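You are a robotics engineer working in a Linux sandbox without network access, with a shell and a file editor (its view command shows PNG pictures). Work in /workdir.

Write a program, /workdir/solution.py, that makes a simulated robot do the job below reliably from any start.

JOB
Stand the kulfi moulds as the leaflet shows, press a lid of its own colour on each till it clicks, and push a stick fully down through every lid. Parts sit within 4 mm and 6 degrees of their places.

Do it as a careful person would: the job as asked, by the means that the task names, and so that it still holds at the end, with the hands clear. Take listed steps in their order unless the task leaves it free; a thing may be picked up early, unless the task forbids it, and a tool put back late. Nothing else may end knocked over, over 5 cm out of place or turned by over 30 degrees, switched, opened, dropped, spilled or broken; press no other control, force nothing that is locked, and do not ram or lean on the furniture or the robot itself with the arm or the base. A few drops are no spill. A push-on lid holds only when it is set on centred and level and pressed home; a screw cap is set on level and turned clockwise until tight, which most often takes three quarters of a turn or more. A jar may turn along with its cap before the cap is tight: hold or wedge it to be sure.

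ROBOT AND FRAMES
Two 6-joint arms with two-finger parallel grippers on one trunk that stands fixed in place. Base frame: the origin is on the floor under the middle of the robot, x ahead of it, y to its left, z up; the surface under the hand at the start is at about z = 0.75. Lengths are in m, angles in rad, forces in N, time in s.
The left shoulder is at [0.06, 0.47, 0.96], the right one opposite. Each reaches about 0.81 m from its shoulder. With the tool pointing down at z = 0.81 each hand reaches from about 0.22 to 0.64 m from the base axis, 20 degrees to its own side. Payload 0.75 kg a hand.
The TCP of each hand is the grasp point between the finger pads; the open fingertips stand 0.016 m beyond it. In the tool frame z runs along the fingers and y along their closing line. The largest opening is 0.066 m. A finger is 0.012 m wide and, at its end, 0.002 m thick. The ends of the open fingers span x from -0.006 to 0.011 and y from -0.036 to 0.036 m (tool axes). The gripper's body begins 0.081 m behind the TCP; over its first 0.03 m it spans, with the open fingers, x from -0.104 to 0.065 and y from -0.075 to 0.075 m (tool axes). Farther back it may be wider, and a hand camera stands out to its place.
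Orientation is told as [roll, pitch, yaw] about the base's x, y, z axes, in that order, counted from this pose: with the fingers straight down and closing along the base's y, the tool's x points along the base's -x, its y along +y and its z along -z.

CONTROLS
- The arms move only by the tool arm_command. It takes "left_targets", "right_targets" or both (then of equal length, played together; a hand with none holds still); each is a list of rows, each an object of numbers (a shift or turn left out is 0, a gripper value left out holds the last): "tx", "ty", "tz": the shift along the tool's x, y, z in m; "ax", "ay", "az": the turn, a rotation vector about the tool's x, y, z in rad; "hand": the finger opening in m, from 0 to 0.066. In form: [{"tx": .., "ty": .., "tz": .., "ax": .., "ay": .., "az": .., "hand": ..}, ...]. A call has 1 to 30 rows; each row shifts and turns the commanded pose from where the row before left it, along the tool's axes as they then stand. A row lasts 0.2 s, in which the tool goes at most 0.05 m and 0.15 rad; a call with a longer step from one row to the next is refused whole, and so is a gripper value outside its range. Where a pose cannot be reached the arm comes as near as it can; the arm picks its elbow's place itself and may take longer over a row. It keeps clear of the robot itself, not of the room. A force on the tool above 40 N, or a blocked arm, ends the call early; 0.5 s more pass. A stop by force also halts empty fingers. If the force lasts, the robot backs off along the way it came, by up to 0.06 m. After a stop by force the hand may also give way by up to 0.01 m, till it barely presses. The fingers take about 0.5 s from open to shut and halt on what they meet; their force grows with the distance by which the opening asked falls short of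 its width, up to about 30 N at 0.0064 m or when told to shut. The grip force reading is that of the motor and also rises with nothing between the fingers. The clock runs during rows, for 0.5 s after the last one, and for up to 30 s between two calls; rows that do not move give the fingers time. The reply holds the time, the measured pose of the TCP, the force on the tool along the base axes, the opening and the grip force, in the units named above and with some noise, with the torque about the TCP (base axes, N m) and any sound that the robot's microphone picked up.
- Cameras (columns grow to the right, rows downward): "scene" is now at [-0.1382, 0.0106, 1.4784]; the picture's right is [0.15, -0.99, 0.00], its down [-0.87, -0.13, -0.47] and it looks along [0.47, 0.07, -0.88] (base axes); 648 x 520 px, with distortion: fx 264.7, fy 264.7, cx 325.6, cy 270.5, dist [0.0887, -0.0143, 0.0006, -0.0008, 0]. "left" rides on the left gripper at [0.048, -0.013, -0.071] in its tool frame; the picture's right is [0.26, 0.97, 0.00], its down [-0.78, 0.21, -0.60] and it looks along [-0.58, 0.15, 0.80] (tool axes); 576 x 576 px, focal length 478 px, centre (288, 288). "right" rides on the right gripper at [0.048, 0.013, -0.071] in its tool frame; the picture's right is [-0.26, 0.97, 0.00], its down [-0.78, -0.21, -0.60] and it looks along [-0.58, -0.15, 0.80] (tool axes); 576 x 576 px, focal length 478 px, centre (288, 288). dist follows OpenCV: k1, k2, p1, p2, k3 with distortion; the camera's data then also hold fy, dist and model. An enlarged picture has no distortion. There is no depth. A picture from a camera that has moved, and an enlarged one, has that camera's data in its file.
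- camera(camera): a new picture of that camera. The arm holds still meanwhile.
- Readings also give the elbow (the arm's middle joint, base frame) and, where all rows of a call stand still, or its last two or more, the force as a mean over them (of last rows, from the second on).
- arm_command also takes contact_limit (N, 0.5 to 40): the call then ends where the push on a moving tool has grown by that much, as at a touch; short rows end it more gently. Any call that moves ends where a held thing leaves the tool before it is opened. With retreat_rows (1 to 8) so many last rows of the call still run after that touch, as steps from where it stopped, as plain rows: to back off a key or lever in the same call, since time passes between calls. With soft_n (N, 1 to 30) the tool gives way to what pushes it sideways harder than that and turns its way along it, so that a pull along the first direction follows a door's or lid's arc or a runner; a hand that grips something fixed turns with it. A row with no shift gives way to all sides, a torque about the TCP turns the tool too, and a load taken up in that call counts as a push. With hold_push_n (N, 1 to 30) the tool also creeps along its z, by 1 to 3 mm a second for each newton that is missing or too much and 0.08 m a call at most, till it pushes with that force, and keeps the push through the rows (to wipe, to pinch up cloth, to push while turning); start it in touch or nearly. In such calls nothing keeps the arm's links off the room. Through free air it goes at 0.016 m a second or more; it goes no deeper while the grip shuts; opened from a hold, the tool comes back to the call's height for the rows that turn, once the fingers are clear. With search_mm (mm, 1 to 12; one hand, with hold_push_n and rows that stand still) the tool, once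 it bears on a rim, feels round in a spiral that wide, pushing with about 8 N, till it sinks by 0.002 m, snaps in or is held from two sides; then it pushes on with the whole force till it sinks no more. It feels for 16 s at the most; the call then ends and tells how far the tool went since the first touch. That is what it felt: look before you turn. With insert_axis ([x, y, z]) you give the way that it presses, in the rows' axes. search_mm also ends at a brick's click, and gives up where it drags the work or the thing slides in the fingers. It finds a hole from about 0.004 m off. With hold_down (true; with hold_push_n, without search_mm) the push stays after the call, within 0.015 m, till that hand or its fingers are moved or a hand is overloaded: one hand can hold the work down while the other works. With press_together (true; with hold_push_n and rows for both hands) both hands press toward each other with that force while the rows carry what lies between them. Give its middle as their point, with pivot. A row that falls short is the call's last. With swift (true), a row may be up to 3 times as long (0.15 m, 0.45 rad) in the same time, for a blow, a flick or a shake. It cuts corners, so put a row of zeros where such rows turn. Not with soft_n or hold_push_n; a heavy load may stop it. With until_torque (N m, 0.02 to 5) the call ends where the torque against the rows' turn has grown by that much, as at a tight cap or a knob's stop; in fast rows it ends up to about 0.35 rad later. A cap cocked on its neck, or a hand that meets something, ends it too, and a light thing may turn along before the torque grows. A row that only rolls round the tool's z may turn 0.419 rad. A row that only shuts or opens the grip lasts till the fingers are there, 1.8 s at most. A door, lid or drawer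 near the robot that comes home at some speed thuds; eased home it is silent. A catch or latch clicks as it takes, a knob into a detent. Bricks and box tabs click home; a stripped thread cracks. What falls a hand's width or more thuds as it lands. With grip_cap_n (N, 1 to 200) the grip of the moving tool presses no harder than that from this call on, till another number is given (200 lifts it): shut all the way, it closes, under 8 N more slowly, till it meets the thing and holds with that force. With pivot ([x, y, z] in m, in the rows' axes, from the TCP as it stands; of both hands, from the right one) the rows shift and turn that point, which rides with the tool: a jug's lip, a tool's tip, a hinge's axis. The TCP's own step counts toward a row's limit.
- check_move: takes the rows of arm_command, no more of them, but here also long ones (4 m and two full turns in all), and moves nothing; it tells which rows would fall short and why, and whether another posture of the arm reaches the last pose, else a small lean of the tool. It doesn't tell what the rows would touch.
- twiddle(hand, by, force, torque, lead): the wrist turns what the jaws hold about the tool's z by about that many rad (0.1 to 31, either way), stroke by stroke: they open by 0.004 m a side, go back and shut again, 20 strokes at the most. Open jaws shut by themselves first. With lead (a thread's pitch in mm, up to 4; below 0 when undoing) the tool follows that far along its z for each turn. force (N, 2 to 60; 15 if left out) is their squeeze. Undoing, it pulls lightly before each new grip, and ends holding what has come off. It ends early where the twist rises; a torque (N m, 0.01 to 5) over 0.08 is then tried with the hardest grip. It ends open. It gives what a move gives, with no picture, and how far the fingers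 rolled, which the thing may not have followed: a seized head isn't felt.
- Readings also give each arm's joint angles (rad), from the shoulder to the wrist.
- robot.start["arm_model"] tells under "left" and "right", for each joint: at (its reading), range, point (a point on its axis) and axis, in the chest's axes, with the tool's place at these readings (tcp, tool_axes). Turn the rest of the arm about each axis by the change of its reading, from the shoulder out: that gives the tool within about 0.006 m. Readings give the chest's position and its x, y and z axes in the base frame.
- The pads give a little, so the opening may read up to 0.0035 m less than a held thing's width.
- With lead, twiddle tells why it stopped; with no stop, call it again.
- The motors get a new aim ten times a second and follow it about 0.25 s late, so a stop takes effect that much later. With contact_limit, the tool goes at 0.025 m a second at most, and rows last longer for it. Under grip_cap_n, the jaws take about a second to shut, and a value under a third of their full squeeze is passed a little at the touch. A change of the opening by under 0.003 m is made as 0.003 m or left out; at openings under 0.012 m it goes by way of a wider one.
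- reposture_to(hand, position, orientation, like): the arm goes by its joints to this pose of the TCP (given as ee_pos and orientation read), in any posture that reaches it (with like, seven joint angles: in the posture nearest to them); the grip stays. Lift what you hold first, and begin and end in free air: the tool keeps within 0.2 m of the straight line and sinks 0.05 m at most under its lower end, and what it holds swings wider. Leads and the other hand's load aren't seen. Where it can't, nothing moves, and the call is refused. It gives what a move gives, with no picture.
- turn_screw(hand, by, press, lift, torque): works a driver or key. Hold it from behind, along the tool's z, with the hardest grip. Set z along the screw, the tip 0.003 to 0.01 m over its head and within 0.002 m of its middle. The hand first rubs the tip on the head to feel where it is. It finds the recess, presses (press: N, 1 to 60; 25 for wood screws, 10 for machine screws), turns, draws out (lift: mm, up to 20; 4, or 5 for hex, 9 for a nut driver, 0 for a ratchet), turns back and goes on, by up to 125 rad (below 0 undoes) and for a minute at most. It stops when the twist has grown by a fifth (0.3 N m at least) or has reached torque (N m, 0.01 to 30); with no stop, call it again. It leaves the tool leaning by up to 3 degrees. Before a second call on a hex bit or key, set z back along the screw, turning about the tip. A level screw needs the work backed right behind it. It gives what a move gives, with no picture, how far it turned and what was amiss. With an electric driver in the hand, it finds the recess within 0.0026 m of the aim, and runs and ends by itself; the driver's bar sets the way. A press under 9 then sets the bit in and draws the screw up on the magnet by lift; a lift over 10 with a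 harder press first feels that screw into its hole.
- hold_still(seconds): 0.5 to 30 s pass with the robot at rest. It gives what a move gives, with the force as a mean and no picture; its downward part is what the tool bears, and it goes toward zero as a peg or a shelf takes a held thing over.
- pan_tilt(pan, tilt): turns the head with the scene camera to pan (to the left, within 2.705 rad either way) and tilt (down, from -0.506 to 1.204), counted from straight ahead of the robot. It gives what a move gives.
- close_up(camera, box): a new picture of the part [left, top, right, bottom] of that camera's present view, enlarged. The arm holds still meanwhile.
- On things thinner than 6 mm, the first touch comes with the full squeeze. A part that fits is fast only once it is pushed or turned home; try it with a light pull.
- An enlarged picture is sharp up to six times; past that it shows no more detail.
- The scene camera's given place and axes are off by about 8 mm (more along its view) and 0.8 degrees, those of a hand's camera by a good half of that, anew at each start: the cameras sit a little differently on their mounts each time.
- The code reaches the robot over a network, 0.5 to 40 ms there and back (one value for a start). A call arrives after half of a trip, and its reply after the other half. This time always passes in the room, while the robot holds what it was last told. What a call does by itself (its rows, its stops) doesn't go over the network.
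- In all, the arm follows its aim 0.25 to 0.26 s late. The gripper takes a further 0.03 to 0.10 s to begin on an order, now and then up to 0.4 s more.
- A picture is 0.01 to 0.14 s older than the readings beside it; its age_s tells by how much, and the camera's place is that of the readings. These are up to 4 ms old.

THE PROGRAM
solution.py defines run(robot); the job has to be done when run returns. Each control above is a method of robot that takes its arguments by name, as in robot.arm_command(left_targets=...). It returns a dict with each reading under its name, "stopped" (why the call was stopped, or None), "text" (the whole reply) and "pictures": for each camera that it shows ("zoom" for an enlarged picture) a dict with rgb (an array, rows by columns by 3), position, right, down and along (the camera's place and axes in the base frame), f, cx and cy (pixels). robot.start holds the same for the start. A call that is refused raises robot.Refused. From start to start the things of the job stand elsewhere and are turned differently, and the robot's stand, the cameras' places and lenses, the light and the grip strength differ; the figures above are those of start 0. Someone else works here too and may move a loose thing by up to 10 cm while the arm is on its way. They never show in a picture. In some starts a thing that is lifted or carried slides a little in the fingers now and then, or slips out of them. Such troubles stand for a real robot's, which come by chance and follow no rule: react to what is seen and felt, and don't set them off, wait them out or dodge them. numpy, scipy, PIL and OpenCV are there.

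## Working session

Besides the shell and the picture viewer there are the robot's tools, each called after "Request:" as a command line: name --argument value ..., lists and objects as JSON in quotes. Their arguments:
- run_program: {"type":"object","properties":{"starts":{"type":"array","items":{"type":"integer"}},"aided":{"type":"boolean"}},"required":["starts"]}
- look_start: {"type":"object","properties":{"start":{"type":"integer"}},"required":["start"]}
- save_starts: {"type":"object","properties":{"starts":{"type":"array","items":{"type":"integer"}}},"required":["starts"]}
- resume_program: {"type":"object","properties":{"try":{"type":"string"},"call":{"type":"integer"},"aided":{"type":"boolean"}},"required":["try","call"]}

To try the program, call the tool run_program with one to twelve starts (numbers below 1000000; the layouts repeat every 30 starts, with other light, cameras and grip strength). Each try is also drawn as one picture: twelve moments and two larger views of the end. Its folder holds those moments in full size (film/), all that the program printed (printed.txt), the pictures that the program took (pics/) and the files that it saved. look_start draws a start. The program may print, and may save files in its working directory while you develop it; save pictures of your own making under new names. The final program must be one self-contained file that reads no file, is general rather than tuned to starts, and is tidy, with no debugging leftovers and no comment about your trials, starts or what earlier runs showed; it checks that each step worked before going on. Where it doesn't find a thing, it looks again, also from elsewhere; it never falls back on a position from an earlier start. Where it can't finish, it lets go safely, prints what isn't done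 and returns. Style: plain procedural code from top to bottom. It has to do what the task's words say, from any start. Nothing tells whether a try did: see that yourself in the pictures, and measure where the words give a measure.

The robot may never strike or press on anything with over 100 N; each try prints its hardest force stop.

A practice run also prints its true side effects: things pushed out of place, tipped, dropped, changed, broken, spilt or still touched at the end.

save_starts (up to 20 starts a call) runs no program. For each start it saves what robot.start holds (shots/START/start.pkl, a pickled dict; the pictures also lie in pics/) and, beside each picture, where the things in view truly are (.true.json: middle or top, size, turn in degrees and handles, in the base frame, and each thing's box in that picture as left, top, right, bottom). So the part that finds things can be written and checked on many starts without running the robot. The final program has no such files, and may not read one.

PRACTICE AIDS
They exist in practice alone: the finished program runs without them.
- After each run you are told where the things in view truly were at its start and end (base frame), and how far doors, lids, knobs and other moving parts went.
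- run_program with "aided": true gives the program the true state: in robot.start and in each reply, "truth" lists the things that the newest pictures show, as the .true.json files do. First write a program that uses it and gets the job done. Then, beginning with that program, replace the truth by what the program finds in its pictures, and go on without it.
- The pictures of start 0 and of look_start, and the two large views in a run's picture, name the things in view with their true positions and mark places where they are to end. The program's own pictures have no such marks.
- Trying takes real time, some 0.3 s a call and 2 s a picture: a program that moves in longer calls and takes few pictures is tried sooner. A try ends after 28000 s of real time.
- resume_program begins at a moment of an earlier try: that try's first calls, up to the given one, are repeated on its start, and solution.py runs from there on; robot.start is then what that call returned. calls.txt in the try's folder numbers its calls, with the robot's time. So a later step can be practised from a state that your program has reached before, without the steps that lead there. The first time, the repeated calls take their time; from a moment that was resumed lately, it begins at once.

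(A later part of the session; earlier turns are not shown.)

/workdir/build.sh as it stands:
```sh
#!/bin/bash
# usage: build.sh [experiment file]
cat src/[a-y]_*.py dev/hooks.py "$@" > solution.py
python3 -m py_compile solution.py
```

```bash
cd /workdir && cat src/f_look.py src/f_survey.py
```

```text
# ---------------------------------------------------------------- looking

# How far a part may be from where it is thought to be: on its support, as the hand sees it, and in the fingers.
FLAT = spread(0.002, 0.002, 0.0002, 0.002, 0.002, 0.001)
STANDING = spread(0.002, 0.002, 0.001, 0.005, 0.005, 0.001)
LEANING = spread(0.003, 0.003, 0.003, 0.05, 0.05, 0.001)
SLID = spread(0.006, 0.006, 0.0002, 0.0005, 0.0005, 0.04)
SLIPPED = spread(0.002, 0.0002, 0.002, 0.01, 0.05, 0.01)
FINGER_EDGES = np.array([[8.7, 0.2, 16], [-1.4, 0, 15.2], [11.7, 8.4, 0], [-11.4, 2.7, -14]]) * MM


def cover_hand(view, arm, body):
    """Mask the pixels of the fingers, and of the hand's body and the forearm if asked."""
    mask, pose = view["mask"], true_pose(arm)
    groups = [finger_points(arm["opening"], side) for side in (1, -1)]
    if body:
        points, ball = hand_points(arm, arm["opening"]), 0.055 * np.r_[np.eye(3), -np.eye(3)]
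        elbow = SHOULDERS[arm["side"]] + turn(UP * arm["q"][0]) @ turn([0, arm["q"][1], 0]) @ [LINKS[0], 0, 0]
        groups += [points[(points[:, 2] < -0.05) & (points[:, 2] > -0.1) & (points[:, 0] > -0.05)],
                   np.r_[points[(points[:, 2] < -0.06) & (np.abs(points[:, 1]) < 0.03)], ball - UP * LINKS[2]],
                   np.r_[ball - UP * LINKS[2], ball + apply(np.linalg.inv(pose), elbow)]]
    for points in groups:
        hull = cv2.convexHull(np.clip(project(view, apply(pose, points)), -9000, 9000).astype(np.int32))
        cv2.fillConvexPoly(mask, hull, 1)
        cv2.polylines(mask, [hull], True, 1, 12)


def hand_picture(robot, arm):
    view = make_view(robot.camera(camera=arm["side"])["pictures"][arm["side"]])
    take_pose(arm, view["pose"] @ np.linalg.inv(arm["stated mount"]))
    return view


def calibrate_mount(robot, arm):
    """Find where the hand's camera truly sits from the outline of the open fingertips."""
    view = hand_picture(robot, arm)
    view["pose"] = arm["stated mount"]
    tips = [(FINGER_EDGES + [0, arm["opening"] / 2, 0]) * [1, side, 1] for side in (1, -1)]
    edges = np.concatenate([line(tip[a], tip[b], 0.0013)[1:] for tip in tips for a, b in ((0, 1), (0, 2), (1, 3))])
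    motion, _, share = fit(view, lambda T: shifted(edges, T), view["pose"][:3, 3], spread(*[0.0045] * 3, *[0.007] * 3))
    note('mount', arm['side'], twist_of(motion, view["pose"][:3, 3]) * 1000, share)
    if share > 0.7:
        arm["mount"] = np.linalg.inv(motion) @ arm["stated mount"]
    return share > 0.7


def renew(arm, block, kept):
    """Keep only a share of what is known about one block of the arm's errors."""
    keep = np.ones(len(ERRORS))
    keep[block] = kept
    arm["error"] = arm["error"] * keep
    arm["error spread"] = arm["error spread"] * np.outer(keep, keep) + np.diag((1 - keep ** 2) * ERRORS ** 2)


def absorb(arm, H, measured, covariance):
    prior = H @ arm["error spread"] @ H.T
    gain = arm["error spread"] @ H.T @ np.linalg.inv(prior)
    arm["error"] = arm["error"] + gain @ measured
    arm["error spread"] = arm["error spread"] - gain @ (prior - covariance) @ gain.T


def without(parts, group):
    return [part for part in parts if not any(part is other for other in group)]


def standing(world):
    return [part for part in world["parts"] if not part.get("held")]


def with_contents(world, holder):
    return [holder] + [part for part in standing(world) if part.get("in") is holder]


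def shift_group(group, motion):
    for part in group:
        part["pose"] = motion @ part["pose"]


def in_hand(arm):
    """The held part, as a list, with its pose brought up to date."""
    if not arm["holds"]:
        return []
    arm["holds"]["pose"] = true_pose(arm) @ grip_of(arm)
    return [arm["holds"]]


def hand_view(robot, arm):
    view = hand_picture(robot, arm)
    view["pose"] = true_pose(arm) @ arm["mount"]
    cover_hand(view, arm, False)
    return view


def look(view, world, arm):
    """Correct the arm's estimate, and the view's pose, by the parts in a hand view. False if they don't fit."""
    read, J = kinematics(arm["side"], arm["q"])
    renew(arm, POSTURE, np.exp(-(np.linalg.norm(pose_gap(read, arm["seen at"]) * [1, 1, 1, 0.2, 0.2, 0.2]) + MM) / 0.15))
    arm["seen at"] = read
    view["pose"] = true_pose(arm) @ arm["mount"]
    H, pivot = error_map(J), read[:3, 3]
    near = [part for part in standing(world) if part["kind"] != "leaflet"
            and np.linalg.norm(part["pose"][:2, 3] - pivot[:2]) < 0.3]
    outline = outline_of(view, near, in_hand(arm))
    count = len(outline(np.eye(4)))
    if count < 30:
        note('look: few points')
        return True
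    for doubt in (0, 0, 4) if count > 120 else (0, 0):
        prior = arm["error spread"].copy()
        prior[POSTURE, POSTURE] += doubt * spread(*ERRORS[POSTURE])
        motion, covariance, share = fit(view, outline, pivot, H @ prior @ H.T)
        note('look', arm['side'][0], len(outline(motion)), share, twist_of(motion, pivot) * 1000, np.sqrt(np.diag(covariance))[:3] * 1000)
        if share > 0.55:
            break
    show('look', view, outline(motion))
    if share > 0.48:
        arm["error spread"] = prior
        absorb(arm, H, twist_of(np.linalg.inv(motion), pivot), covariance)
        view["pose"] = true_pose(arm) @ arm["mount"]
    return share > 0.48


def refit(view, world, group, prior, others=()):
    """Correct the poses of a group of parts, as one, by a view. Returns whether they were seen there."""
    outline = outline_of(view, group, without(standing(world), group) + list(others))
    pivot = apply(group[0]["pose"], UP * part_height(group[0]))
    motion, covariance, share = fit(view, outline, pivot, prior)
    note('refit', group[0]['kind'], len(outline(motion)), share, twist_of(motion, pivot) * 1000, np.sqrt(np.diag(covariance))[:3] * 1000)
    show('refit', view, outline(motion))
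    seen = share > (0.36 if group[0]["kind"] == "stick" else 0.5)
    if seen:
        shift_group(group, motion)
    return seen


def see_held(view, world, arm, from_hand):
    """Correct the pose of the held part by a hand view or a head view. Returns whether it was seen."""
    pose = true_pose(arm)
    H = error_map(kinematics(arm["side"], arm["q"])[1]) * (not from_hand)
    H[:3, 15:18] = H[3:, 18:] = pose[:3, :3]
    outline = outline_of(view, in_hand(arm), standing(world))
    pivot = apply(pose, PAD)
    for doubt in (0, 1, 9) if from_hand else (0,):
        prior = arm["error spread"].copy()
        prior[GRIP, GRIP] += doubt * SLIPPED
        motion, covariance, share = fit(view, outline, pivot, H @ prior @ H.T)
        note('held', from_hand, len(outline(motion)), share, twist_of(motion, pivot) * 1000, np.sqrt(np.diag(covariance))[:3] * 1000)
        if share > 0.6:
            break
    show('held', view, outline(motion))
    if share > 0.5:
        arm["error spread"] = prior
        absorb(arm, H, twist_of(motion, pivot), covariance)
    return share > 0.5


def head_view(robot, world, point, radius):
    """An enlarged picture from the head's camera of what lies within radius of point."""
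    lens = world["lens"]
    d = (apply(np.linalg.inv(world["head fix"]), point) - lens["position"]) @ np.array([lens["right"], lens["down"], lens["along"]]).T
    flat = d[:2] / d[2]
    k1, k2 = lens.get("dist", (0, 0))[:2]
    middle = flat * (1 + k1 * (flat @ flat) + k2 * (flat @ flat) ** 2) * lens["f"] + [lens["cx"], lens["cy"]]
    size = np.array(lens["rgb"].shape[1::-1])
    half = np.minimum(lens["f"] * radius / d[2] * size / size[0], size / 2 - 1)
    middle = np.clip(middle, half, size - half)
    box = [int(round(x)) for x in (*(middle - half), *(middle + half))]
    view = make_view(robot.close_up(camera="scene", box=box)["pictures"]["zoom"])
    view["pose"] = world["head fix"] @ view["pose"]
    return view



# ---------------------------------------------------------------- finding things with the head's camera

TABLE = (np.array([0.55, 0.0, BOARD]), np.array([0.3, 0.6]))    # middle and half size of the region to search
HEAD = spread(0.008, 0.006, 0.008, 0.012, 0.012, 0.012)
TURNS = np.arange(-42, 43, 6) * DEG
RESTS = {"mould": [(np.eye(4), [0])], "lid": [(np.eye(4), [0])], "stick": []}


def scan(view, group, region, yaws):
    """Likely places on the board for a group of parts, as motions with the best first."""
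    middle, half = region
    origin = frame(group[0]["pose"][:3, 3] * [-1, -1, 0])
    steps = np.arange(-0.075, 0.075, 0.005) + 0.0025
    offsets = np.array([[x, y, 0] for x in steps for y in steps])
    outline, found = outline_of(view, group), []
    for x in np.arange(0.075 - half[0], half[0], 0.15) + middle[0]:
        for y in np.arange(0.075 - half[1], half[1], 0.15) + middle[1]:
            for yaw in yaws:
                motion = frame((x, y, 0), turn(UP * yaw)) @ origin
                edges = outline(motion)
                if len(edges) >= 30:
                    edges = edges[::max(1, len(edges) // 90)]
                    scores = match_scores(view, edges, edges[:, :3] + offsets[:, None], 3)
                    grid = scores.reshape(len(steps), -1)
                    peaks = np.flatnonzero((grid == cv2.dilate(grid, np.ones((7, 7)))) & (grid > 0.1))
                    found += [(scores[k], frame(offsets[k]) @ motion) for k in peaks]
    motions, spots = [], np.zeros((0, 3))
    for score, motion in sorted(found, key=lambda item: -item[0]):
        spot = apply(motion, group[0]["pose"][:3, 3])
        if (np.linalg.norm(spots - spot, axis=1) > 0.02).all():
            motions, spots = motions + [motion], np.r_[spots, [spot]]
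    note('scan', group[0]['kind'], np.array(sorted((f[0] for f in found), reverse=True)[:8]) * 100)
    return motions


def close_view(robot, world, part):
    """A sharp head picture that shows the part; one that was taken in this survey serves again."""
    size = max(BOXES.get(part["kind"], [0.07]))
    middle = apply(part["pose"], UP * part_height(part) / 2)
    for view in world["views"]:
        if in_picture(view, project(view, middle), view["f"] * size / np.linalg.norm(middle - view["pose"][:3, 3])):
            return view
    world["views"].append(head_view(robot, world, middle, max(0.2, 1.4 * size)))
    return world["views"][-1]


def confirm(robot, world, group, prior, least):
    """Fit a group of parts to a close view, and correct their poses if they are seen there."""
    view, pivot = close_view(robot, world, group[0]), group[0]["pose"][:3, 3]
    outline = outline_of(view, group, without(standing(world), group))
    motion, _, share = fit(view, outline, pivot, prior)
    shown = len(outline(motion)) / max(1, len(outline_of(view, group)(motion)))
    note('confirm', group[0]['kind'], pivot * 1000, share, shown, twist_of(motion, pivot) * 1000)
    show('confirm', view, outline(motion))
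    if share < least or shown < 0.3:
        return False
    shift_group(group, motion)
    return True


def level_head(robot, world, rack):
    """Find the rack and take it as the datum that corrects the head camera's stated pose."""
    overview = head_view(robot, world, TABLE[0], 0.62)
    for motion in scan(overview, [rack], TABLE, TURNS)[:4]:
        trial = dict(rack, pose=motion @ rack["pose"])
        pivot, lever = trial["pose"][:3, 3], np.eye(6)
        lever[:3, 3:] = np.cross(np.eye(3), pivot - overview["pose"][:3, 3]).T
        prior, before = lever @ HEAD @ lever.T + SLID, trial["pose"]
        if confirm(robot, world, [trial], prior, 0.55):
            seen = twist_of(trial["pose"] @ np.linalg.inv(before), pivot)
            world["head fix"] = np.linalg.inv(twist(lever @ HEAD @ lever.T @ np.linalg.solve(prior, seen), pivot))
            rack["pose"] = world["head fix"] @ trial["pose"]
            return True
    return False


def colour_of(robot, world, part):
    view = close_view(robot, world, part)
    eye = apply(np.linalg.inv(part["pose"]), view["pose"][:3, 3])
    rings = [arc(UP * z, radius, np.arctan2(eye[1], eye[0]), 1.1) for z, radius in ROUND[part["kind"]]["paint"]]
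    points = apply(part["pose"], np.concatenate(rings)[:, :3])
    for other in without(standing(world), [part]):
        points = points[~hidden(points, view["pose"][:3, 3], other)]
    return colour_at(view, points)


def find_holder(robot, world, overview, kind):
    """Look for the rack, a block or the leaflet where it was last seen, and then all over the table."""
    known = [part for part in world["parts"] if part["kind"] == kind]
    if known:
        group = with_contents(world, known[0])
        if confirm(robot, world, group, SLID, 0.6):
            return True
        world["parts"] = without(world["parts"], group)
    else:
        group = [{"kind": kind, "pose": frame(TABLE[0])}]
        inmate, sockets = SOCKETS.get(kind, (None, []))
        group += [{"kind": inmate, "pose": frame(TABLE[0] + socket), "in": group[0]} for socket in sockets]
    heading = np.arctan2(*group[0]["pose"][1::-1, 0])
    for motion in scan(overview, group, (TABLE[0] + [0.15 * (kind == "leaflet"), 0, 0], TABLE[1]), TURNS - heading)[:5]:
        trial = [dict(part, pose=motion @ part["pose"]) for part in group]
        if confirm(robot, world, trial, SLID, 0.6):
            shift_group(group, trial[0]["pose"] @ np.linalg.inv(group[0]["pose"]))
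            world["parts"] += group
            return True
    return False


def missing(world, kind):
    return len(HOLES) - sum(part["kind"] == kind for part in world["parts"])


def seats(world, kind):
    """Where a part of this kind may sit in or on another: the holder and the pose."""
    for part in standing(world):
        if SOCKETS.get(part["kind"], [None])[0] == kind:
            yield from ((part, part["pose"] @ frame(socket)) for socket in SOCKETS[part["kind"]][1])
    yield from ((None, world["rack"]["pose"] @ frame(hole + UP * HOME[kind])) for hole in HOLES)


def part_at(world, kind, pose):
    return next((part for part in standing(world) if part["kind"] == kind
                 and np.linalg.norm(part["pose"][:3, 3] - pose[:3, 3]) < 0.015), None)


def add_if_seen(robot, world, part, prior):
    seen = confirm(robot, world, [part], prior, 0.6 if part["kind"] == "stick" else 0.7)
    if seen and part["kind"] != "stick":
        seen = part["colour"] = colour_of(robot, world, part)
    if seen:
        world["parts"].append(part)
    return bool(seen)


def find_loose(robot, world, overview, kind):
    """Add the parts of this kind that are not known yet, from the board or from a seat."""
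    for rest, yaws in RESTS[kind]:
        model, tries = {"kind": kind, "pose": frame(TABLE[0]) @ rest}, 0
        for motion in scan(overview, [model], TABLE, yaws)[:40] if missing(world, kind) else []:
            part = {"kind": kind, "pose": motion @ model["pose"]}
            middle = apply(part["pose"], UP * part_height(part) / 2)
            if clearance(middle[None], obstacles(world)) < 0.7 * ROUND[kind]["radius"] \
                    or any(hidden(middle[None] + UP * 0.01, overview["pose"][:3, 3], p)[0]
                           for p in standing(world) if p["kind"] != "stick"):
                continue
            tries += not add_if_seen(robot, world, part, SLID)
            if tries == 6 or not missing(world, kind):
                break
    for holder, pose in list(seats(world, kind)):
        if missing(world, kind) and not part_at(world, kind, pose):
            add_if_seen(robot, world, {"kind": kind, "pose": pose, "in": holder}, FLAT)


def read_leaflet(robot, world):
    """The colours that the leaflet's view from above gives the holes, or None."""
    leaflet = next(part for part in world["parts"] if part["kind"] == "leaflet")
    view = head_view(robot, world, apply(leaflet["pose"] @ CARD, DISCS.mean(0)), 0.15)
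    colours = [colour_at(view, apply(leaflet["pose"] @ CARD, arc(disc, 0.0065)[:, :3])) for disc in DISCS]
    return colours if all(colours) else None


def survey(robot, world, pan):
    """Find all things anew from the head. Returns whether the rack, the leaflet and every part were seen."""
    robot.pan_tilt(pan=pan, tilt=0.85)
    world["lens"], world["views"] = robot.camera(camera="scene")["pictures"]["scene"], []
    if not world["rack"]:
        rack = {"kind": "rack", "pose": frame(TABLE[0])}
        if not level_head(robot, world, rack):
            return False
        world["parts"], world["rack"], world["views"] = [rack], rack, []
    overview = head_view(robot, world, world["rack"]["pose"][:3, 3] + [0.03, 0, 0], 0.62)
    found = [find_holder(robot, world, overview, kind) for kind in BOXES]
    for part in standing(world):
        if part["kind"] in ROUND and part.get("in") is not world["rack"] and not confirm(robot, world, [part], FLAT, 0.5):
            world["parts"] = without(world["parts"], [part])
    for kind in ROUND:
        find_loose(robot, world, overview, kind)
    for part in standing(world):
        if part["kind"] in ("mould", "lid") and not part.get("colour"):
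            part["colour"] = colour_of(robot, world, part)
    if found[-1] and not world["colours"]:
        world["colours"] = read_leaflet(robot, world)
    return found[0] and bool(world["colours"]) and not any(missing(world, kind) for kind in ROUND)


def look_round(robot, world):
    """Survey the table with the hands out of the way; where something is missing, again with the head turned."""
    park(robot, world, world["arms"])
    for pan in (0.0, 0.25, -0.25):
        done = survey(robot, world, pan)
        note('SURVEY', done, [missing(world, kind) for kind in ROUND])
        if done:
            break
```

```bash
cd /workdir && cat src/g_plan.py src/h_act.py
```

```text
# ---------------------------------------------------------------- choosing how to carry a part

# For each kind: the heights at which to grip it, the opening to approach with, and how far it must rise to come free.
GRIPS = {"mould": ((0.086,), OPEN, 0.050), "lid": ((0.0115,), OPEN, 0.025), "stick": ((0.070, 0.095, 0.120), 0.026, 0.040)}
TILTS = np.array([20, 12, 28, 4, 36, 44, 50, 56, -8, 62, 68]) * DEG
DETOUR = 8      # the cost of setting a part down on the way, for the other arm to take


def plan(world, arm, part, source, target, rise):
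    """The cheapest way for the arm to take the part from source and set it on target, coming from rise above that."""
    heights, opening, lift = GRIPS[part["kind"]]
    prisms = obstacles(world, part, *below(world, target))
    best = {"cost": np.inf}
    for height in heights:
        for tilt in TILTS:
            cost = ((tilt - 18 * DEG) / (16 * DEG)) ** 2 + (height - heights[0]) / 0.02
            if cost < best["cost"]:
                cost += stance(arm, target + UP * height, tilt, opening, rise, prisms)[0]
            if cost < best["cost"]:
                here, take = stance(arm, source + UP * height, tilt, opening, lift, prisms)
                if cost + here < best["cost"]:
                    best = {"cost": cost + here, "arm": arm, "part": part, "take": take, "height": height, "via": None}
    return best


def below(world, target):
    """The mould, if any, that a lid or stick at target belongs to."""
    return [part for part in standing(world) if part["kind"] == "mould" and np.linalg.norm(part["pose"][:2, 3] - target[:2]) < 0.01]


def free_spots(world):
    """Free places among the things on the board, those first that suit both arms."""
    corners = [apply(part["pose"], np.multiply(BOXES[part["kind"]], (a, b, 0)))[:2]
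               for part in world["parts"] if part["kind"] in BOXES for a in (-1, 1) for b in (-1, 1)]
    hull, prisms, spots = cv2.convexHull(np.float32(corners)), obstacles(world), []
    rated = []
    for spot in (np.array([x, y, BOARD]) for x in np.arange(0.25, 0.65, 0.005) for y in np.arange(-0.2, 0.21, 0.01)):
        inside = cv2.pointPolygonTest(hull, spot[:2].tolist(), True)
        if inside > 0.003 and clearance(spot[None], prisms) > 0.047:
            rated.append((max(np.linalg.norm(spot - s) for s in SHOULDERS.values()) - 1.5 * min(inside, 0.03), spot))
    for _, spot in sorted(rated, key=lambda item: item[0]):
        if len(spots) < 6 and all(np.linalg.norm(spot - other) > 0.035 for other in spots):
            spots.append(spot)
    return spots


def choose(world, parts, target, rise):
    """The best way to bring one of the parts to target, directly or by way of a free spot."""
    def best_of(part, source, target, rise):
        return min((plan(world, arm, part, source, target, rise) for arm in world["arms"]), key=lambda way: way["cost"])

    best = min((best_of(part, part["pose"][:3, 3], target, rise) for part in parts), key=lambda way: way["cost"])
    if best["cost"] > 1.5 * DETOUR and parts[0]["kind"] != "stick":
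        for spot in free_spots(world):
            rest = best_of(parts[0], spot, target, rise)["cost"] + DETOUR
            for part in parts:
                if rest < best["cost"] and not part.get("relayed"):
                    way = best_of(part, part["pose"][:3, 3], spot, 0.02)
                    if way["cost"] + rest < best["cost"]:
                        best = dict(way, cost=way["cost"] + rest, via=spot)
    return best


# ---------------------------------------------------------------- picking up and setting down

def park(robot, world, arms):
    for arm in arms:
        if not arm["parked"]:
            shoulder = SHOULDERS[arm["side"]]
            point = shoulder + [0.30, np.copysign(0.02, shoulder[1]), 0.10]
            tilt = grip_tilt(arm) if arm["holds"] else 10 * DEG
            arm["parked"] = travel(robot, world, arm, tool_pose(point, 0, tilt))


def viewpoint(world, arm, pose):
    """A pose a little back from pose and well clear of everything, from which the hand's camera sees the place."""
    pose, prisms = pose @ frame(-0.04 * UP), obstacles(world)
    while clearance(apply(pose, hand_points(arm, arm["opening"])), prisms) < 0.016 + np.sqrt(arm["error spread"][8, 8]):
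        pose = raised(pose, 0.005)
    return within_reach(arm, pose)


def pads_on(part, height, R):
    return frame(apply(part["pose"], UP * height) - R @ PAD, R)


def get_bearings(robot, world, arm, pose):
    """Before an arm's first task: calibrate its camera, and correct it by a wide view from above pose."""
    for rise in (0.08, 0.05, 0.11):
        travel(robot, world, arm, within_reach(arm, raised(viewpoint(world, arm, pose) @ frame(-0.04 * UP), rise)))
        if calibrate_mount(robot, arm) and look(hand_view(robot, arm), world, arm):
            return True
    arm["mount"] = arm["stated mount"]
    return False


def sight(robot, world, arm, part):
    view = hand_view(robot, arm)
    return look(view, world, arm) and refit(view, world, [part], STANDING)


def grasp(robot, world, arm, part, height, R):
    """Close the fingers on the part at that height. Returns whether it is between them."""
    if arm["opening"] < OPEN - 2 * MM:
        set_fingers(robot, arm, OPEN)
    if not (travel(robot, world, arm, viewpoint(world, arm, pads_on(part, height, R))) and sight(robot, world, arm, part)):
        return False
    if GRIPS[part["kind"]][1] < OPEN:
        set_fingers(robot, arm, GRIPS[part["kind"]][1])
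    if not (travel(robot, world, arm, raised(pads_on(part, height, R), 0.006)) and sight(robot, world, arm, part)):
        return False
    return settle(robot, arm, pads_on(part, height, true_pose(arm)[:3, :3]), 1.2 * MM, PAD) and close_on(robot, arm, part, height)


def close_on(robot, arm, part, height):
    arm["grip"] = np.linalg.inv(true_pose(arm)) @ part["pose"]
    arm["grip"][1, 3] -= apply(arm["grip"], UP * height)[1]
    renew(arm, GRIP, 0)
    set_fingers(robot, arm, 0)
    arm["holds"], part["held"], part["in"] = part, True, None
    return still_holds(arm)


def still_holds(arm):
    """Whether the fingers are as far apart as the held part is wide; if not, the part counts as let go."""
    if arm["holds"] and not 0.45 < arm["opening"] / (2 * ROUND[arm["holds"]["kind"]]["radius"]) < 1.2:
        note('LOST', arm["opening"])
        in_hand(arm)[0]["held"], arm["holds"] = False, None
    return bool(arm["holds"])


def pick_up(robot, world, way):
    arm, part = way["arm"], way["part"]
    if not grasp(robot, world, arm, part, way["height"], way["take"][:3, :3]):
        return False
    move(robot, arm, raised(true_pose(arm), GRIPS[part["kind"]][2]), free=False)
    return still_holds(arm) and see_held(hand_view(robot, arm), world, arm, True)


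def grip_tilt(arm):
    """How far the fingers lean when the held part is upright."""
    axis = grip_of(arm)[:3, 2]
    return np.arctan2(-axis[0], -axis[2])


def holding_at(arm, foot, R=None):
    """The TCP's pose that stands the held part upright with its foot there."""
    grip, R = grip_of(arm), true_pose(arm)[:3, :3] if R is None else R
    R = Rotation.align_vectors([UP], [R @ grip[:3, 2]])[0].as_matrix() @ R
    return frame(foot - R @ grip[:3, 3], R)


def delivery(world, arm, target, rise):
    """The best pose from which the arm can set what it holds on target, or None."""
    pads, prisms = target + UP * apply(np.linalg.inv(grip_of(arm)), PAD)[2], obstacles(world, *below(world, target))
    return stance(arm, pads, grip_tilt(arm), GRIPS[arm["holds"]["kind"]][1], rise, prisms, 0)[1]


def hover(robot, world, arm, base, point, gap, tolerance):
    """Hold the part upright, with its foot by gap above a point of base, and check that with both cameras."""
    part = arm["holds"]
    target = apply(base["pose"], point)
    pose = delivery(world, arm, target, gap)
    if pose is None or not travel(robot, world, arm, within_reach(arm, holding_at(arm, target + UP * (gap + 0.02), pose[:3, :3]))):
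        return False
    for attempt in range(5):
        if not still_holds(arm):
            return False
        head = head_view(robot, world, target + UP * 0.03, 0.2 if attempt == 0 else 0.12)
        cover_hand(head, arm, True)
        if attempt == 0 and not refit(head, world, with_contents(world, world["rack"]), SLID, in_hand(arm)):
            return False
        view = hand_view(robot, arm)
        seen = look(view, world, arm)
        if base["kind"] in ROUND:
            refit(head, world, [base], FLAT, in_hand(arm))
            refit(view, world, [base], STANDING, in_hand(arm))
        seen = see_held(view, world, arm, True) and seen
        seen = see_held(head, world, arm, False) or seen
        target = apply(base["pose"], point)
        miss = in_hand(arm)[0]["pose"][:3, 3] - target - UP * gap
        note('hover', attempt, seen, miss * 1000, 'grip', arm['error'][GRIP] * 1000)
        tell(robot, part, base)
        if not seen:
            return False
        if attempt and np.linalg.norm(miss * [1, 1, 0.2]) < tolerance * (1 + attempt / 4):
            return True
        settle(robot, arm, holding_at(arm, target + UP * gap), tolerance * 0.7, grip_of(arm)[:3, 3])
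    return False


def lower(robot, arm, foot):
    """Lower the held part straight down to foot. Returns how far short of that it stays."""
    move(robot, arm, holding_at(arm, foot), pace=0.007, free=False)
    if not still_holds(arm):
        return np.inf
    note('lower', (in_hand(arm)[0]["pose"][:3, 3] - foot) * 1000)
    return in_hand(arm)[0]["pose"][2, 3] - foot[2]


def let_go(robot, arm, pose, holder):
    """Open the fingers; the part is then expected at pose."""
    part, arm["holds"] = arm["holds"], None
    part.update({"held": False, "pose": pose, "in": holder})
    set_fingers(robot, arm, min(OPEN, arm["opening"] + 0.004))
    set_fingers(robot, arm, GRIPS[part["kind"]][1])
    return part


def sits_right(robot, world, arm, part, most_off, most_lean):
    """Look whether a part that was just let go stands where it is expected."""
    view, trial = hand_view(robot, arm), dict(part)
    look(view, world, arm)
    if not refit(view, {"parts": without(world["parts"], [part])}, [trial], LEANING):
        return False
    top = UP * part_height(part)
    off, lean = apply(trial["pose"], top) - apply(part["pose"], top), np.arccos(min(1, trial["pose"][2, 2]))
    note('sits', off * 1000, lean / DEG)
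    tell(robot, trial)
    right = np.linalg.norm(off) < most_off and lean < most_lean
    part["pose"] = frame(off * [1, 1, 0]) @ part["pose"] if right else trial["pose"]
    return right


def set_on_board(robot, world, arm, spot):
    board = {"kind": "board", "pose": frame(spot)}
    if not hover(robot, world, arm, board, np.zeros(3), 0.010, 0.003) or lower(robot, arm, spot - UP * 0.003) > 0.008:
        return False
    part = let_go(robot, arm, frame(in_hand(arm)[0]["pose"][:3, 3] * [1, 1, 0] + UP * BOARD), None)
    part["relayed"] = True
    move(robot, arm, true_pose(arm) @ frame(-0.025 * UP))
    return sits_right(robot, world, arm, part, 0.008, 5 * DEG)


def put_away(robot, world, arm):
    """Lower what the arm holds onto a free spot of the board and let go."""
    spots = sorted(free_spots(world), key=lambda spot: delivery(world, arm, spot, 0.01) is None)
    if not spots or set_on_board(robot, world, arm, spots[0]) or not arm["holds"]:
        return
    travel(robot, world, arm, within_reach(arm, holding_at(arm, spots[0] + UP * 0.012)))
    for height in np.arange(0.006, -0.02, -0.004):
        if lower(robot, arm, spots[0] + UP * height) > 0.004:
            break
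    if arm["holds"]:
        let_go(robot, arm, in_hand(arm)[0]["pose"], None)


def fetch(robot, world, kind, colour, target, rise):
    """Get a fitting part into a hand that can bring it to target. Returns that arm, or None."""
    for _ in range(6):
        arm = next((arm for arm in world["arms"] if arm["holds"]), None)
        if arm and arm["holds"].get("colour") == colour and (kind == "stick" or delivery(world, arm, target, rise) is not None):
            return arm
        if arm:
            put_away(robot, world, arm)
        parts = [part for part in standing(world) if part["kind"] == kind and part.get("colour") == colour
                 and part.get("in") is not world["rack"]]
        parts = [part for part in parts if np.linalg.norm(part["pose"][:2, 3] - target[:2]) < 0.03] or parts
        way = choose(world, parts, target, rise) if parts else {"cost": np.inf}
        if way["cost"] == np.inf:
            return None
        arm = way["arm"]
        note('PLAN', kind, colour, arm['side'], np.degrees(np.arccos(-way['take'][2, 2])), way['cost'], solve(arm, way['take']), way['via'] is not None and way['via'] * 1000)
        park(robot, world, without(world["arms"], [arm]))
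        if arm["mount"] is arm["stated mount"]:
            worked = get_bearings(robot, world, arm, way["take"])
        else:
            worked = pick_up(robot, world, way) and (way["via"] is None or set_on_board(robot, world, arm, way["via"]))
        if not worked:
            return None
    return None


def press(robot, arm, pose, levels):
    """From pose, push straight down with each force in turn till something clicks. Returns whether it did."""
    q, clicks, force = solve(arm, pose), arm["clicks"], 0
    for level in levels:
        went = drive(robot, arm, [q] * 4, free=False, push=np.interp(range(4), (-1, 2), (force, level)))
        force = level * went
        note('press', level, pose_gap(true_pose(arm), pose) * 1000)
        if not went or arm["clicks"] > clicks or true_pose(arm)[2, 3] < pose[2, 3] - 0.012:
            break
    drive(robot, arm, [q] * 3, free=False, push=[force / 2, 0, 0])
    return arm["clicks"] > clicks
```

```bash
cd /workdir && cat src/i_job.py dev/hooks.py dev/resume.py
```

```text
# ---------------------------------------------------------------- the steps of the job

FINGER_CORNER = np.array([0.008, 0.0, 0.016])


def stand_mould(robot, world, place):
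    rack, point = world["rack"], place["hole"] + UP * HOME["mould"]
    there = part_at(world, "mould", rack["pose"] @ frame(point))
    if there and there["colour"] == place["colour"]:
        place["mould"], there["in"] = there, rack
        return True
    arm = fetch(robot, world, "mould", place["colour"], apply(rack["pose"], point), 0.07)
    if not (arm and hover(robot, world, arm, rack, point, 0.068, 0.002)):
        return False
    home = apply(rack["pose"], point)
    if any(lower(robot, arm, home + UP * height) > 0.011 for height in (0.040, 0.012, -0.002)):
        return False
    mould = let_go(robot, arm, frame(home), rack)
    move(robot, arm, true_pose(arm) @ frame(-0.025 * UP))
    if not sits_right(robot, world, arm, mould, 0.004, 5 * DEG):
        mould["in"] = None
        return False
    place["mould"] = mould
    return True


def press_lid(robot, world, place):
    mould, rim = place["mould"], UP * ROUND["mould"]["height"]
    arm = fetch(robot, world, "lid", place["colour"], apply(mould["pose"], rim) - UP * 0.008, 0.025)
    if not (arm and hover(robot, world, arm, mould, rim, 0.012, 0.001)):
        return False
    home = apply(mould["pose"], rim) + UP * (HOME["lid"] - HOME["mould"]) - rim
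    clicks = arm["clicks"]
    if any(lower(robot, arm, home + UP * height) > 0.009 for height in (0.008, -0.002)):
        return False
    lid = let_go(robot, arm, frame(home), world["rack"])
    R, top = true_pose(arm)[:3, :3], UP * ROUND["lid"]["height"]
    move(robot, arm, frame(apply(lid["pose"], top) + UP * 0.014 - R @ FINGER_CORNER, R))
    if not sits_right(robot, world, arm, lid, 0.003, 4 * DEG):
        lid["in"] = None
        return False
    set_fingers(robot, arm, 0.024)
    for _ in range(3):
        pose = frame(apply(lid["pose"], top) - R @ FINGER_CORNER, R)
        settle(robot, arm, raised(pose, 0.005), 0.0015, FINGER_CORNER)
        if arm["clicks"] > clicks or press(robot, arm, pose, (6, 14, 19, 24, 29)):
            break
    move(robot, arm, raised(pose, 0.016), free=False)
    set_fingers(robot, arm, OPEN)
    if arm["clicks"] == clicks:
        lid["in"] = None
        return False
    place["lid"] = lid
    return True


def push_stick(robot, world, place):
    lid, grip = place["lid"], 0.125
    there = part_at(world, "stick", lid["pose"] @ frame(UP * (HOME["stick"] - HOME["lid"])))
    if there:
        place["stick"], there["in"] = there, world["rack"]
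        return True
    arm = fetch(robot, world, "stick", None, apply(lid["pose"], UP * -0.016), 0.05)
    if not (arm and hover(robot, world, arm, lid, UP * BOSS, 0.007, 0.001)):
        return False
    mouth = apply(lid["pose"], UP * BOSS)
    home = mouth * [1, 1, 0] + UP * (BOARD + HOME["stick"])
    depth = min(apply(np.linalg.inv(grip_of(arm)), PAD)[2] - 0.02, mouth[2] - home[2])
    if any(lower(robot, arm, mouth - UP * down) > 0.0055 for down in (0.009, 0.018, depth)):
        return False
    stick = let_go(robot, arm, frame(home), world["rack"])
    settle(robot, arm, pads_on(stick, grip, true_pose(arm)[:3, :3]), 0.0015, PAD)
    held = close_on(robot, arm, stick, grip)
    if held:
        press(robot, arm, true_pose(arm), (5, 9))
    stick.update({"held": False, "pose": frame(home), "in": world["rack"] if held else None})
    arm["holds"] = None
    set_fingers(robot, arm, GRIPS["stick"][1])
    move(robot, arm, raised(true_pose(arm), 0.025))
    if held:
        note('STICK', sits_right(robot, world, arm, stick, 0.004, 5 * DEG))
        place["stick"] = stick
    return held


def recover(robot, world, drop):
    """After a step went wrong: get the hands clear and look at everything again."""
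    for arm in world["arms"]:
        if not still_holds(arm) and arm["opening"] < GRIPS["stick"][1]:
            set_fingers(robot, arm, GRIPS["stick"][1])
    look_round(robot, world)
    for arm in world["arms"]:
        if drop and arm["holds"]:
            put_away(robot, world, arm)


def do_job(robot, world, places):
    needs = "colour"
    for kind, step in (("mould", stand_mould), ("lid", press_lid), ("stick", push_stick)):
        for place in places * 2:
            for attempt in range(4 if needs in place and kind not in place else 0):
                note('CHECKPOINT', checkpoint(world, places))
                done = step(robot, world, place)
                note('STEP', kind, place["name"], attempt, done)
                if done:
                    break
                recover(robot, world, attempt % 2 and kind != "stick")
        for arm in world["arms"]:
            if arm["holds"]:
                put_away(robot, world, arm)
        needs = kind


def work(robot, world, places):
    do_job(robot, world, places)
    park(robot, world, world["arms"])
    show('end', head_view(robot, world, world['rack']['pose'][:3, 3] + UP * .08, .17), [])
    undone = [f"{kind} ({place['name']})" for place in places for kind in ROUND if kind not in place]
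    print("Not done: " + ", ".join(undone) if undone else "All six moulds stand with their lids and sticks.")


def run(robot):
    robot = Spy(robot)
    world = {"arms": [make_arm(robot, side) for side in SHOULDERS], "parts": [], "head fix": np.eye(4),
             "rack": None, "colours": None}
    look_round(robot, world)
    if not (world["rack"] and world["colours"]):
        print("Nothing is done: the rack or the leaflet was not found.")
        return
    names = [f"{row} {column}" for column in ("left", "middle", "right") for row in ("far", "near")]
    work(robot, world, [{"hole": hole, "colour": colour, "name": name}
                        for hole, colour, name in zip(HOLES, world["colours"], names)])

import pickle, time
np.set_printoptions(precision=2,suppress=True,linewidth=200)
DBG={'n':0,'log':open('log.txt','w'),'calls':0,'cap':1150,'wall':3900,'t0':time.time()}
class Cap(BaseException): pass
def note(*a):
    DBG['log'].write(f"[{DBG['calls']}] "+' '.join(np.array2string(np.asarray(x),precision=1,floatmode='fixed').replace('  ',' ') if isinstance(x,np.ndarray) else f'{x:.4g}' if isinstance(x,float) else str(x) for x in a)+'\n'); DBG['log'].flush()
def show(tag,v,e):
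    im=np.clip(v['image'][:,:,::-1],0,255).astype(np.uint8).copy()
    if 'mask' in v:
        cs,_=cv2.findContours(v['mask'],cv2.RETR_LIST,cv2.CHAIN_APPROX_SIMPLE); cv2.drawContours(im,cs,-1,(255,0,255),1)
    if len(e):
        o,s,a=find_edges(v,e,2)
        for u,oo,ss in zip(project(v,e[:,:3]),o,s):
            cv2.circle(im,tuple(np.round(u*16).astype(int).tolist()),16,(255,60,0) if ss>0 and abs(oo)<1 else (0,0,255),-1,cv2.LINE_AA,4)
    if im.shape[0]==576: im=im[::-1,::-1]
    DBG['n']+=1; cv2.imwrite(f"d{DBG['calls']:04d}_{DBG['n']%100:02d}_{tag}.jpg",im)
class Spy:
    def __init__(s,r): s.r=r; s.start=r.start; s.Refused=r.Refused; s.truth=None
    def __getattr__(s,n):
        f=getattr(s.r,n)
        def g(*a,**k):
            DBG['calls']+=1; r=f(*a,**k)
            if r.get('truth'): s.truth=r['truth']
            extra=[l for l in r.get('text','').split('\n') if not l.startswith(('t:','left_','right_','chest','head','stops so far')) and 'joints allow' not in l and l.strip()]
            DBG['t']=r.get('t',0)
            if DBG['calls']>DBG['cap'] or time.time()-DBG['t0']>DBG['wall']: note('CAP'); raise Cap()
            if n=='arm_command' and (r['stopped'] or extra): note('  >>',r['stopped'],extra)
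            return r
        return g
def truth_of(robot,part):
    c=apply(part['pose'],UP*{'mould':.05,'lid':.01,'stick':.0675}[part['kind']])
    t=min((t for t in robot.truth or [] if part['kind'] in t['name']),key=lambda t:np.linalg.norm(t['centre']-c),default=None)
    return t,(None if t is None else (c-t['centre'])*1000)
def tell(robot,part,base=None):
    t,e=truth_of(robot,part)
    if t:
        b=truth_of(robot,base)[1] if base and base['kind'] in ROUND else None
        note('TRUTH',t['name'],'est-true',e,'base',b,'tilt',t['tilt'],'est tilt',float(np.degrees(np.arccos(min(1,part['pose'][2,2])))),t['foot_top_z'])
def _dump(name):
    f=globals()[name]
    def g(view,*a,**k):
        blob=pickle.dumps(({k:v for k,v in view.items() if k in('pose','f','centre','mask')},np.clip(view['image'],0,255).astype(np.uint8),[{k:v for k,v in x.items() if k not in('views','lens')} if isinstance(x,dict) else x for x in a]))
        r=f(view,*a,**k)
        if not r and DBG.setdefault('dumps',0)<25 and (name!='see_held' or a[-1]) and (name!='refit' or len(a[1])>1 or len(a)<4):
            DBG['dumps']+=1; open(f"f{DBG['calls']:04d}_{name}.pkl",'wb').write(blob)
        return r
    globals()[name]=g
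for _n in ('look','refit','see_held'): _dump(_n)
_settle=settle
def settle(robot,arm,target,tol,point=(0,0,0)):
    n=DBG['calls']; r=_settle(robot,arm,target,tol,point); note('settle',r,DBG['calls']-n,miss_at(arm,target,point)*1000); return r

def checkpoint(world,places):
    w={k:v for k,v in world.items() if k not in('views','lens')}
    pickle.dump((w,places),open(f"c{DBG['calls']:04d}.pkl",'wb')); return f"t={DBG.get('t')} wall={time.time()-DBG['t0']:.0f} cpu={time.process_time():.0f}"
_run=run
def run(robot):
    try: _run(robot)
    except Cap: print('capped')
"""usage: resume.py runs/DIR CALL [extra.py] : build a solution.py that goes on from that checkpoint"""
import sys,base64,subprocess,zlib
blob=base64.b64encode(zlib.compress(open(f"{sys.argv[1]}/c{int(sys.argv[2]):04d}.pkl",'rb').read())).decode()
open('/tmp/res.py','w').write(f'''
import base64,zlib
def restore(robot):
    DBG['calls']={int(sys.argv[2])}; DBG['cap']=DBG['calls']+700
    world,places=pickle.loads(zlib.decompress(base64.b64decode("{blob}")))
    world["lens"], world["views"] = robot.camera(camera="scene")["pictures"]["scene"], []
    return world,places
def _run(robot):
    robot=Spy(robot); world,places=restore(robot)
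    work(robot,world,places)
'''+''.join(open(f).read() for f in sys.argv[3:]))
subprocess.run(['./build.sh','/tmp/res.py'])
```

```bash
cd /workdir && ls runs | tail -20; ls runs/021_start52 | head -5; ls runs/021_start52/pics | sed -n 1,400p | tail -40 | tr '\n' ' '; python3 -c "
from PIL import Image
import glob
for f in sorted(glob.glob('runs/021_start52/pics/*.png'))[:12]: print(f,Image.open(f).size)
"; cat dev/lib.py dev/fake.py dev/t10.py dev/t6.py dev/t15.py; free -m
```

```text
015_start5
015_start9
016_start0
016_start8
017_start38
017_start39
017_start40
017_start41
017_start42
017_start43
018_start41
019_start41
020_start38
021_start44
021_start47
021_start49
021_start52
021_start53
021_start68
021_start69
c0014.pkl
c0039.pkl
c0061.pkl
c0113.pkl
c0161.pkl
377_zoom.json 377_zoom.png 378_zoom.json 378_zoom.png 379_zoom.json 379_zoom.png 380_zoom.json 380_zoom.png 381_zoom.json 381_zoom.png 382_zoom.json 382_zoom.png 383_zoom.json 383_zoom.png 385_scene.json 385_scene.png 386_zoom.json 386_zoom.png 387_zoom.json 387_zoom.png 388_zoom.json 388_zoom.png 389_zoom.json 389_zoom.png 390_zoom.json 390_zoom.png 391_zoom.json 391_zoom.png 392_zoom.json 392_zoom.png 393_zoom.json 393_zoom.png 395_scene.json 395_scene.png 396_zoom.json 396_zoom.png 397_zoom.json 397_zoom.png 398_zoom.json 398_zoom.png runs/021_start52/pics/000_left.png (576, 576)
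runs/021_start52/pics/000_right.png (576, 576)
runs/021_start52/pics/000_scene.png (648, 520)
runs/021_start52/pics/005_scene.png (648, 520)
runs/021_start52/pics/006_zoom.png (648, 520)
runs/021_start52/pics/007_zoom.png (648, 520)
runs/021_start52/pics/008_zoom.png (648, 520)
runs/021_start52/pics/009_zoom.png (648, 520)
runs/021_start52/pics/010_zoom.png (648, 520)
runs/021_start52/pics/012_zoom.png (648, 520)
runs/021_start52/pics/014_zoom.png (648, 520)
runs/021_start52/pics/015_zoom.png (648, 520)
import glob,pickle,json,sys,time
exec(''.join(open(f).read() for f in sorted(glob.glob('/workdir/src/[a-y]_*.py'))))
def note(*a): pass
def show(*a): pass
np.set_printoptions(precision=4,suppress=True,linewidth=200)
OFF={0:(0,0),1:(0,-.2),2:(.05,-.2),3:(.05,-.1),4:(.1,-.05),5:(.1,-.2),6:(.05,0),7:(.05,0),8:(.15,-.1),9:(.15,-.15),10:(.15,-.05),22:(.15,-.05),28:(.15,-.05),29:(.15,-.05),11:(.05,-.15),25:(.05,-.15),12:(.05,-.1),23:(.05,-.1),24:(.05,-.1),13:(0,-.05),21:(0,-.05),14:(.1,0),19:(.1,0),15:(0,-.15),26:(0,-.15),16:(0,-.2),17:(.1,-.1),18:(.1,-.1),20:(0,-.1),27:(.1,-.05)}
def true_world(s):
    o=np.r_[OFF[s%30],0]; W=[]
    for x,cs in ((.395,'green pink yellow'),(.475,'yellow green pink')):
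        for y,c in zip((.275,.35,.425),cs.split()): W.append({'kind':'mould','colour':c,'pose':frame(o+[x,y,.759])})
    for y,cs in ((-.19,'pink green pink'),(-.272,'yellow green yellow')):
        for x,c in zip((.417,.495,.573),cs.split()): W.append({'kind':'lid','colour':c,'pose':frame(o+[x,y,.759])})
    for k in range(6): W.append({'kind':'stick','pose':frame(o+[.33,-.085-.04*k,.765])})
    for k,p in (('mould block',(.435,.35)),('stick block',(.33,-.185)),('leaflet',(.725,.094))): W.append({'kind':k,'pose':frame(o+[*p,.759])})
    W.append({'kind':'rack','pose':frame(o+[.4625,-.0025,.759])})
    return W
def loadpic(f):
    c=json.load(open(f+'.json')); c['rgb']=cv2.imread(f+'.png')[:,:,::-1].copy(); return c
def draw(v,*E,sc=1,flip=False):
    im=cv2.resize(np.clip(v['image'][:,:,::-1],0,255).astype(np.uint8),None,fx=sc,fy=sc,interpolation=cv2.INTER_CUBIC if sc>=1 else cv2.INTER_AREA)
    if 'mask' in v:
        cs,_=cv2.findContours(cv2.resize(v['mask'],None,fx=sc,fy=sc,interpolation=0),cv2.RETR_LIST,cv2.CHAIN_APPROX_SIMPLE); cv2.drawContours(im,cs,-1,(255,0,255),1)
    for e in E:
        if len(e)==0: continue
        o,s,a=find_edges(v,e,2)
        for u,oo,ss in zip(project(v,e[:,:3]),o,s):
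            cv2.circle(im,tuple(np.round(((u+.5)*sc-.5)*16).astype(int).tolist()),18,(255,60,0) if ss>0 and abs(oo)<1 else (0,0,255),-1,cv2.LINE_AA,4)
    return im[::-1,::-1] if flip else im
def mont(ims,cols,out='/workdir/pics/m1.png'):
    h=max(i.shape[0] for i in ims); w=max(i.shape[1] for i in ims); rows=(len(ims)+cols-1)//cols
    M=np.zeros((rows*h,cols*w,3),np.uint8)
    for k,i in enumerate(ims): M[k//cols*h:k//cols*h+i.shape[0],k%cols*w:k%cols*w+i.shape[1]]=i
    cv2.imwrite(out,M)
def fixed_of(W,o):
    F=[[*p['pose'][:2,3],0,0,0,.056 if p['kind']=='mould' else .038,.80] for p in W if p['kind'] in('mould','stick')]
    return F+[[.658+.05+o[0],.095+o[1],0,.05,.215,0,1.06]]
from lib import *
import lib
class Fake:
    def __init__(s,st,run='015'):
        d=f'/workdir/runs/{run}_start{st}/pics/'; s.lens=loadpic(d+'005_scene'); s.z=[loadpic(f[:-4]) for f in sorted(glob.glob(d+'*zoom.png'))]; s.n=0
    def camera(s,camera): return {'pictures':{'scene':s.lens}}
    def pan_tilt(s,**k): pass
    def close_up(s,camera,box):
        s.n+=1; L=s.lens; m=(np.array([box[0]+box[2],box[1]+box[3]])/2-[L['cx'],L['cy']])/L['f']; k1,k2=L['dist'][:2]; u=m.copy()
        for _ in range(9): u=m/(1+k1*(u@u)+k2*(u@u)**2)
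        R=np.array([L['right'],L['down'],L['along']]).T; a=R@np.r_[u,1]; a/=np.linalg.norm(a); r=np.cross(R[:,1],a); r/=np.linalg.norm(r); R=np.c_[r,np.cross(a,r),a]
        f=L['f']*648/(box[2]-box[0])*(1+u@u)**.75; yy,xx=np.mgrid[:520,:648]; D=np.dstack([(xx-323.5)/f,(yy-259.5)/f,np.ones(xx.shape)])@R.T
        out=np.zeros((520,648,3),np.uint8); best=np.zeros((520,648))
        for k,c in enumerate(s.z if f>900 else s.z[:1]):
            d=D@np.array([c['right'],c['down'],c['along']]).T; p=(d[...,:2]/d[...,2:]*c['f']+[c['cx']-.5,c['cy']-.5]).astype(np.float32)
            m=np.minimum(np.minimum(p[...,0],647-p[...,0]),np.minimum(p[...,1],519-p[...,1])); w=np.where(m>1,m+1000*(k>0),0); t=w>best
            out[t]=cv2.remap(c['rgb'],p,None,cv2.INTER_CUBIC)[t]; best[t]=w[t]
        return {'pictures':{'zoom':dict(rgb=out,position=L['position'],right=R[:,0],down=R[:,1],along=R[:,2],f=f,cx=324,cy=260)}}
def loud(on=True):
    def n(*a): print(*[np.round(x,1) if isinstance(x,np.ndarray) else round(float(x),2) if isinstance(x,float) else x for x in a])
    lib.note=n if on else (lambda *a:None)
from fake import *
log=[]
lib.note=lambda *a: log.append(a)
for s in (4,9,16,5,31,36):
    rb=Fake(s); W=true_world(s); t=time.time(); log.clear()
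    world={'parts':[],'head fix':np.eye(4),'rack':None,'colours':None}
    ok=survey(rb,world,0); print(s,ok,world['colours'],rb.n,round(time.time()-t))
    print('  ',' '.join(f"{a[1]:.0f}" for a in log if a[0]=='colour'))
    M=W[-1]['pose']@np.linalg.inv(world['rack']['pose']); out=[]
    for p in world['parts']:
        q=min((q for q in W if q['kind']==p['kind']),key=lambda q:np.linalg.norm(q['pose'][:3,3]-(M@p['pose'])[:3,3]))
        out.append(p['kind'][:2]+str(np.round(((M@p['pose'])[:3,3]-q['pose'][:3,3])*1000).astype(int)).replace(' ',',').replace(',,',',')+('' if p.get('colour')==q.get('colour') else 'COLOUR'))
    print('  ',[o for o in out if 'COL' in o])
from lib import *
import lib
class Rb: pass
rb=Rb(); rb.start=pickle.load(open(f'/workdir/shots/0/start.pkl','rb'))
arms=[make_arm(rb,h) for h in SHOULDERS]
log=[]
def fdrive(robot,arm,path,free=True,push=None):
    P=np.array(path); log.append((P[:,4].min(),np.abs(np.diff(np.r_[[arm['q']],P],axis=0)).max(),len(P),max(true_pose(arm,q)[2,3] for q in P))); arm['q']=P[-1]; return True
lib.drive=fdrive
seen=set()
for s in [int(x) for x in sys.argv[1:]] or range(30):
  if OFF[s] in seen: continue
  seen.add(OFF[s]); W=true_world(s); world={'parts':W,'arms':arms,'rack':W[-1]}; rack=W[-1]; out=[]; t0=time.time(); used=[]; log.clear(); fails=0
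  for a in arms: a['error spread']*=0.01
  for kind in ('mould','lid','stick'):
    for k in range(6):
      col=['green','yellow','pink'][k//2]; hole=apply(rack['pose'],HOLES[k])
      tgt,rise={'mould':(hole+UP*.003,.07),'lid':(hole+UP*.095,.025),'stick':(hole+UP*.075,.05)}[kind]
      cand=[p for p in W if p['kind']==kind and p.get('colour',col)==col and not any(p is u for u in used)]; txt=''
      for _ in range(2):
        b=choose(world,cand,tgt,rise)
        if b['cost']>1e9: txt+='X'; break
        p,a=b['part'],b['arm']; txt+=f"{a['side'][0]}{np.degrees(np.arccos(-b['take'][2,2])):.0f}({b['cost']:.0f})"
        for o in arms: o['parked']=o is a
        park(None,world,arms); a['opening']=OPEN
        fails+=not travel(None,world,a,viewpoint(world,a,b['take'])); a['opening']=GRIPS[kind][1]; fails+=not travel(None,world,a,raised(b['take'],.006))
        a['grip']=np.linalg.inv(b['take'])@p['pose']; a['holds']=p; p['held']=True; move(None,a,raised(b['take'],GRIPS[kind][2]))
        t=tgt if b['via'] is None else b['via']; r=rise if b['via'] is None else .01
        pose=delivery(world,a,t,r); fails+=not travel(None,world,a,within_reach(a,holding_at(a,t+UP*(r+.02),pose[:3,:3]))); move(None,a,holding_at(a,t))
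        a['holds']=None; p['held']=False; p['pose']=frame(t if kind!='stick' else hole+UP*.023); move(None,a,raised(true_pose(a),.025))
        if b['via'] is None: break
        p['relayed']=True; txt+='>'
      out.append(txt); used.append(p)
    out.append('|')
  L=np.array(log); print(OFF[s],' '.join(out),'fails',fails,'minq4 %.2f maxstep %.2f rows %d zmax %.2f'%(L[:,0].min(),L[:,1].max(),L[:,2].sum(),L[:,3].max()),round(time.time()-t0),flush=True)
from lib import *
import lib
world,places=pickle.load(open('/workdir/runs/021_start68/c0280.pkl','rb'))
for a in world['arms']: print(a['side'],a['error'][:15]*1000)
tgt=apply(places[0]['mould']['pose'],UP*.092); print(tgt)
lids=[p for p in world['parts'] if p['kind']=='lid' and p['colour']=='green']
for a in world['arms']:
  for margin in (.15,.05):
    for t in (36,40,44,47,50,53,56,59,62):
        pr=obstacles(world,*below(world,tgt))
        c,T=stance(a,tgt+UP*.0115,t*DEG,OPEN,.025,pr,margin)
        print(a['side'],margin,t,'target %.1f'%c, T is not None and np.round(solve(a,raised(T,.025))[2],2),'src',[round(stance(a,p['pose'][:3,3]+UP*.0115,t*DEG,OPEN,.025,obstacles(world,p),margin)[0],1) for p in lids],'spots',[round(stance(a,s+UP*.0115,t*DEG,OPEN,.025,obstacles(world),margin)[0],1) for s in free_spots(world)])
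print(free_spots(world))
               total        used        free      shared  buff/cache   available
Mem:            3984         362        3484          13         376        3621
Swap:              0           0           0
```

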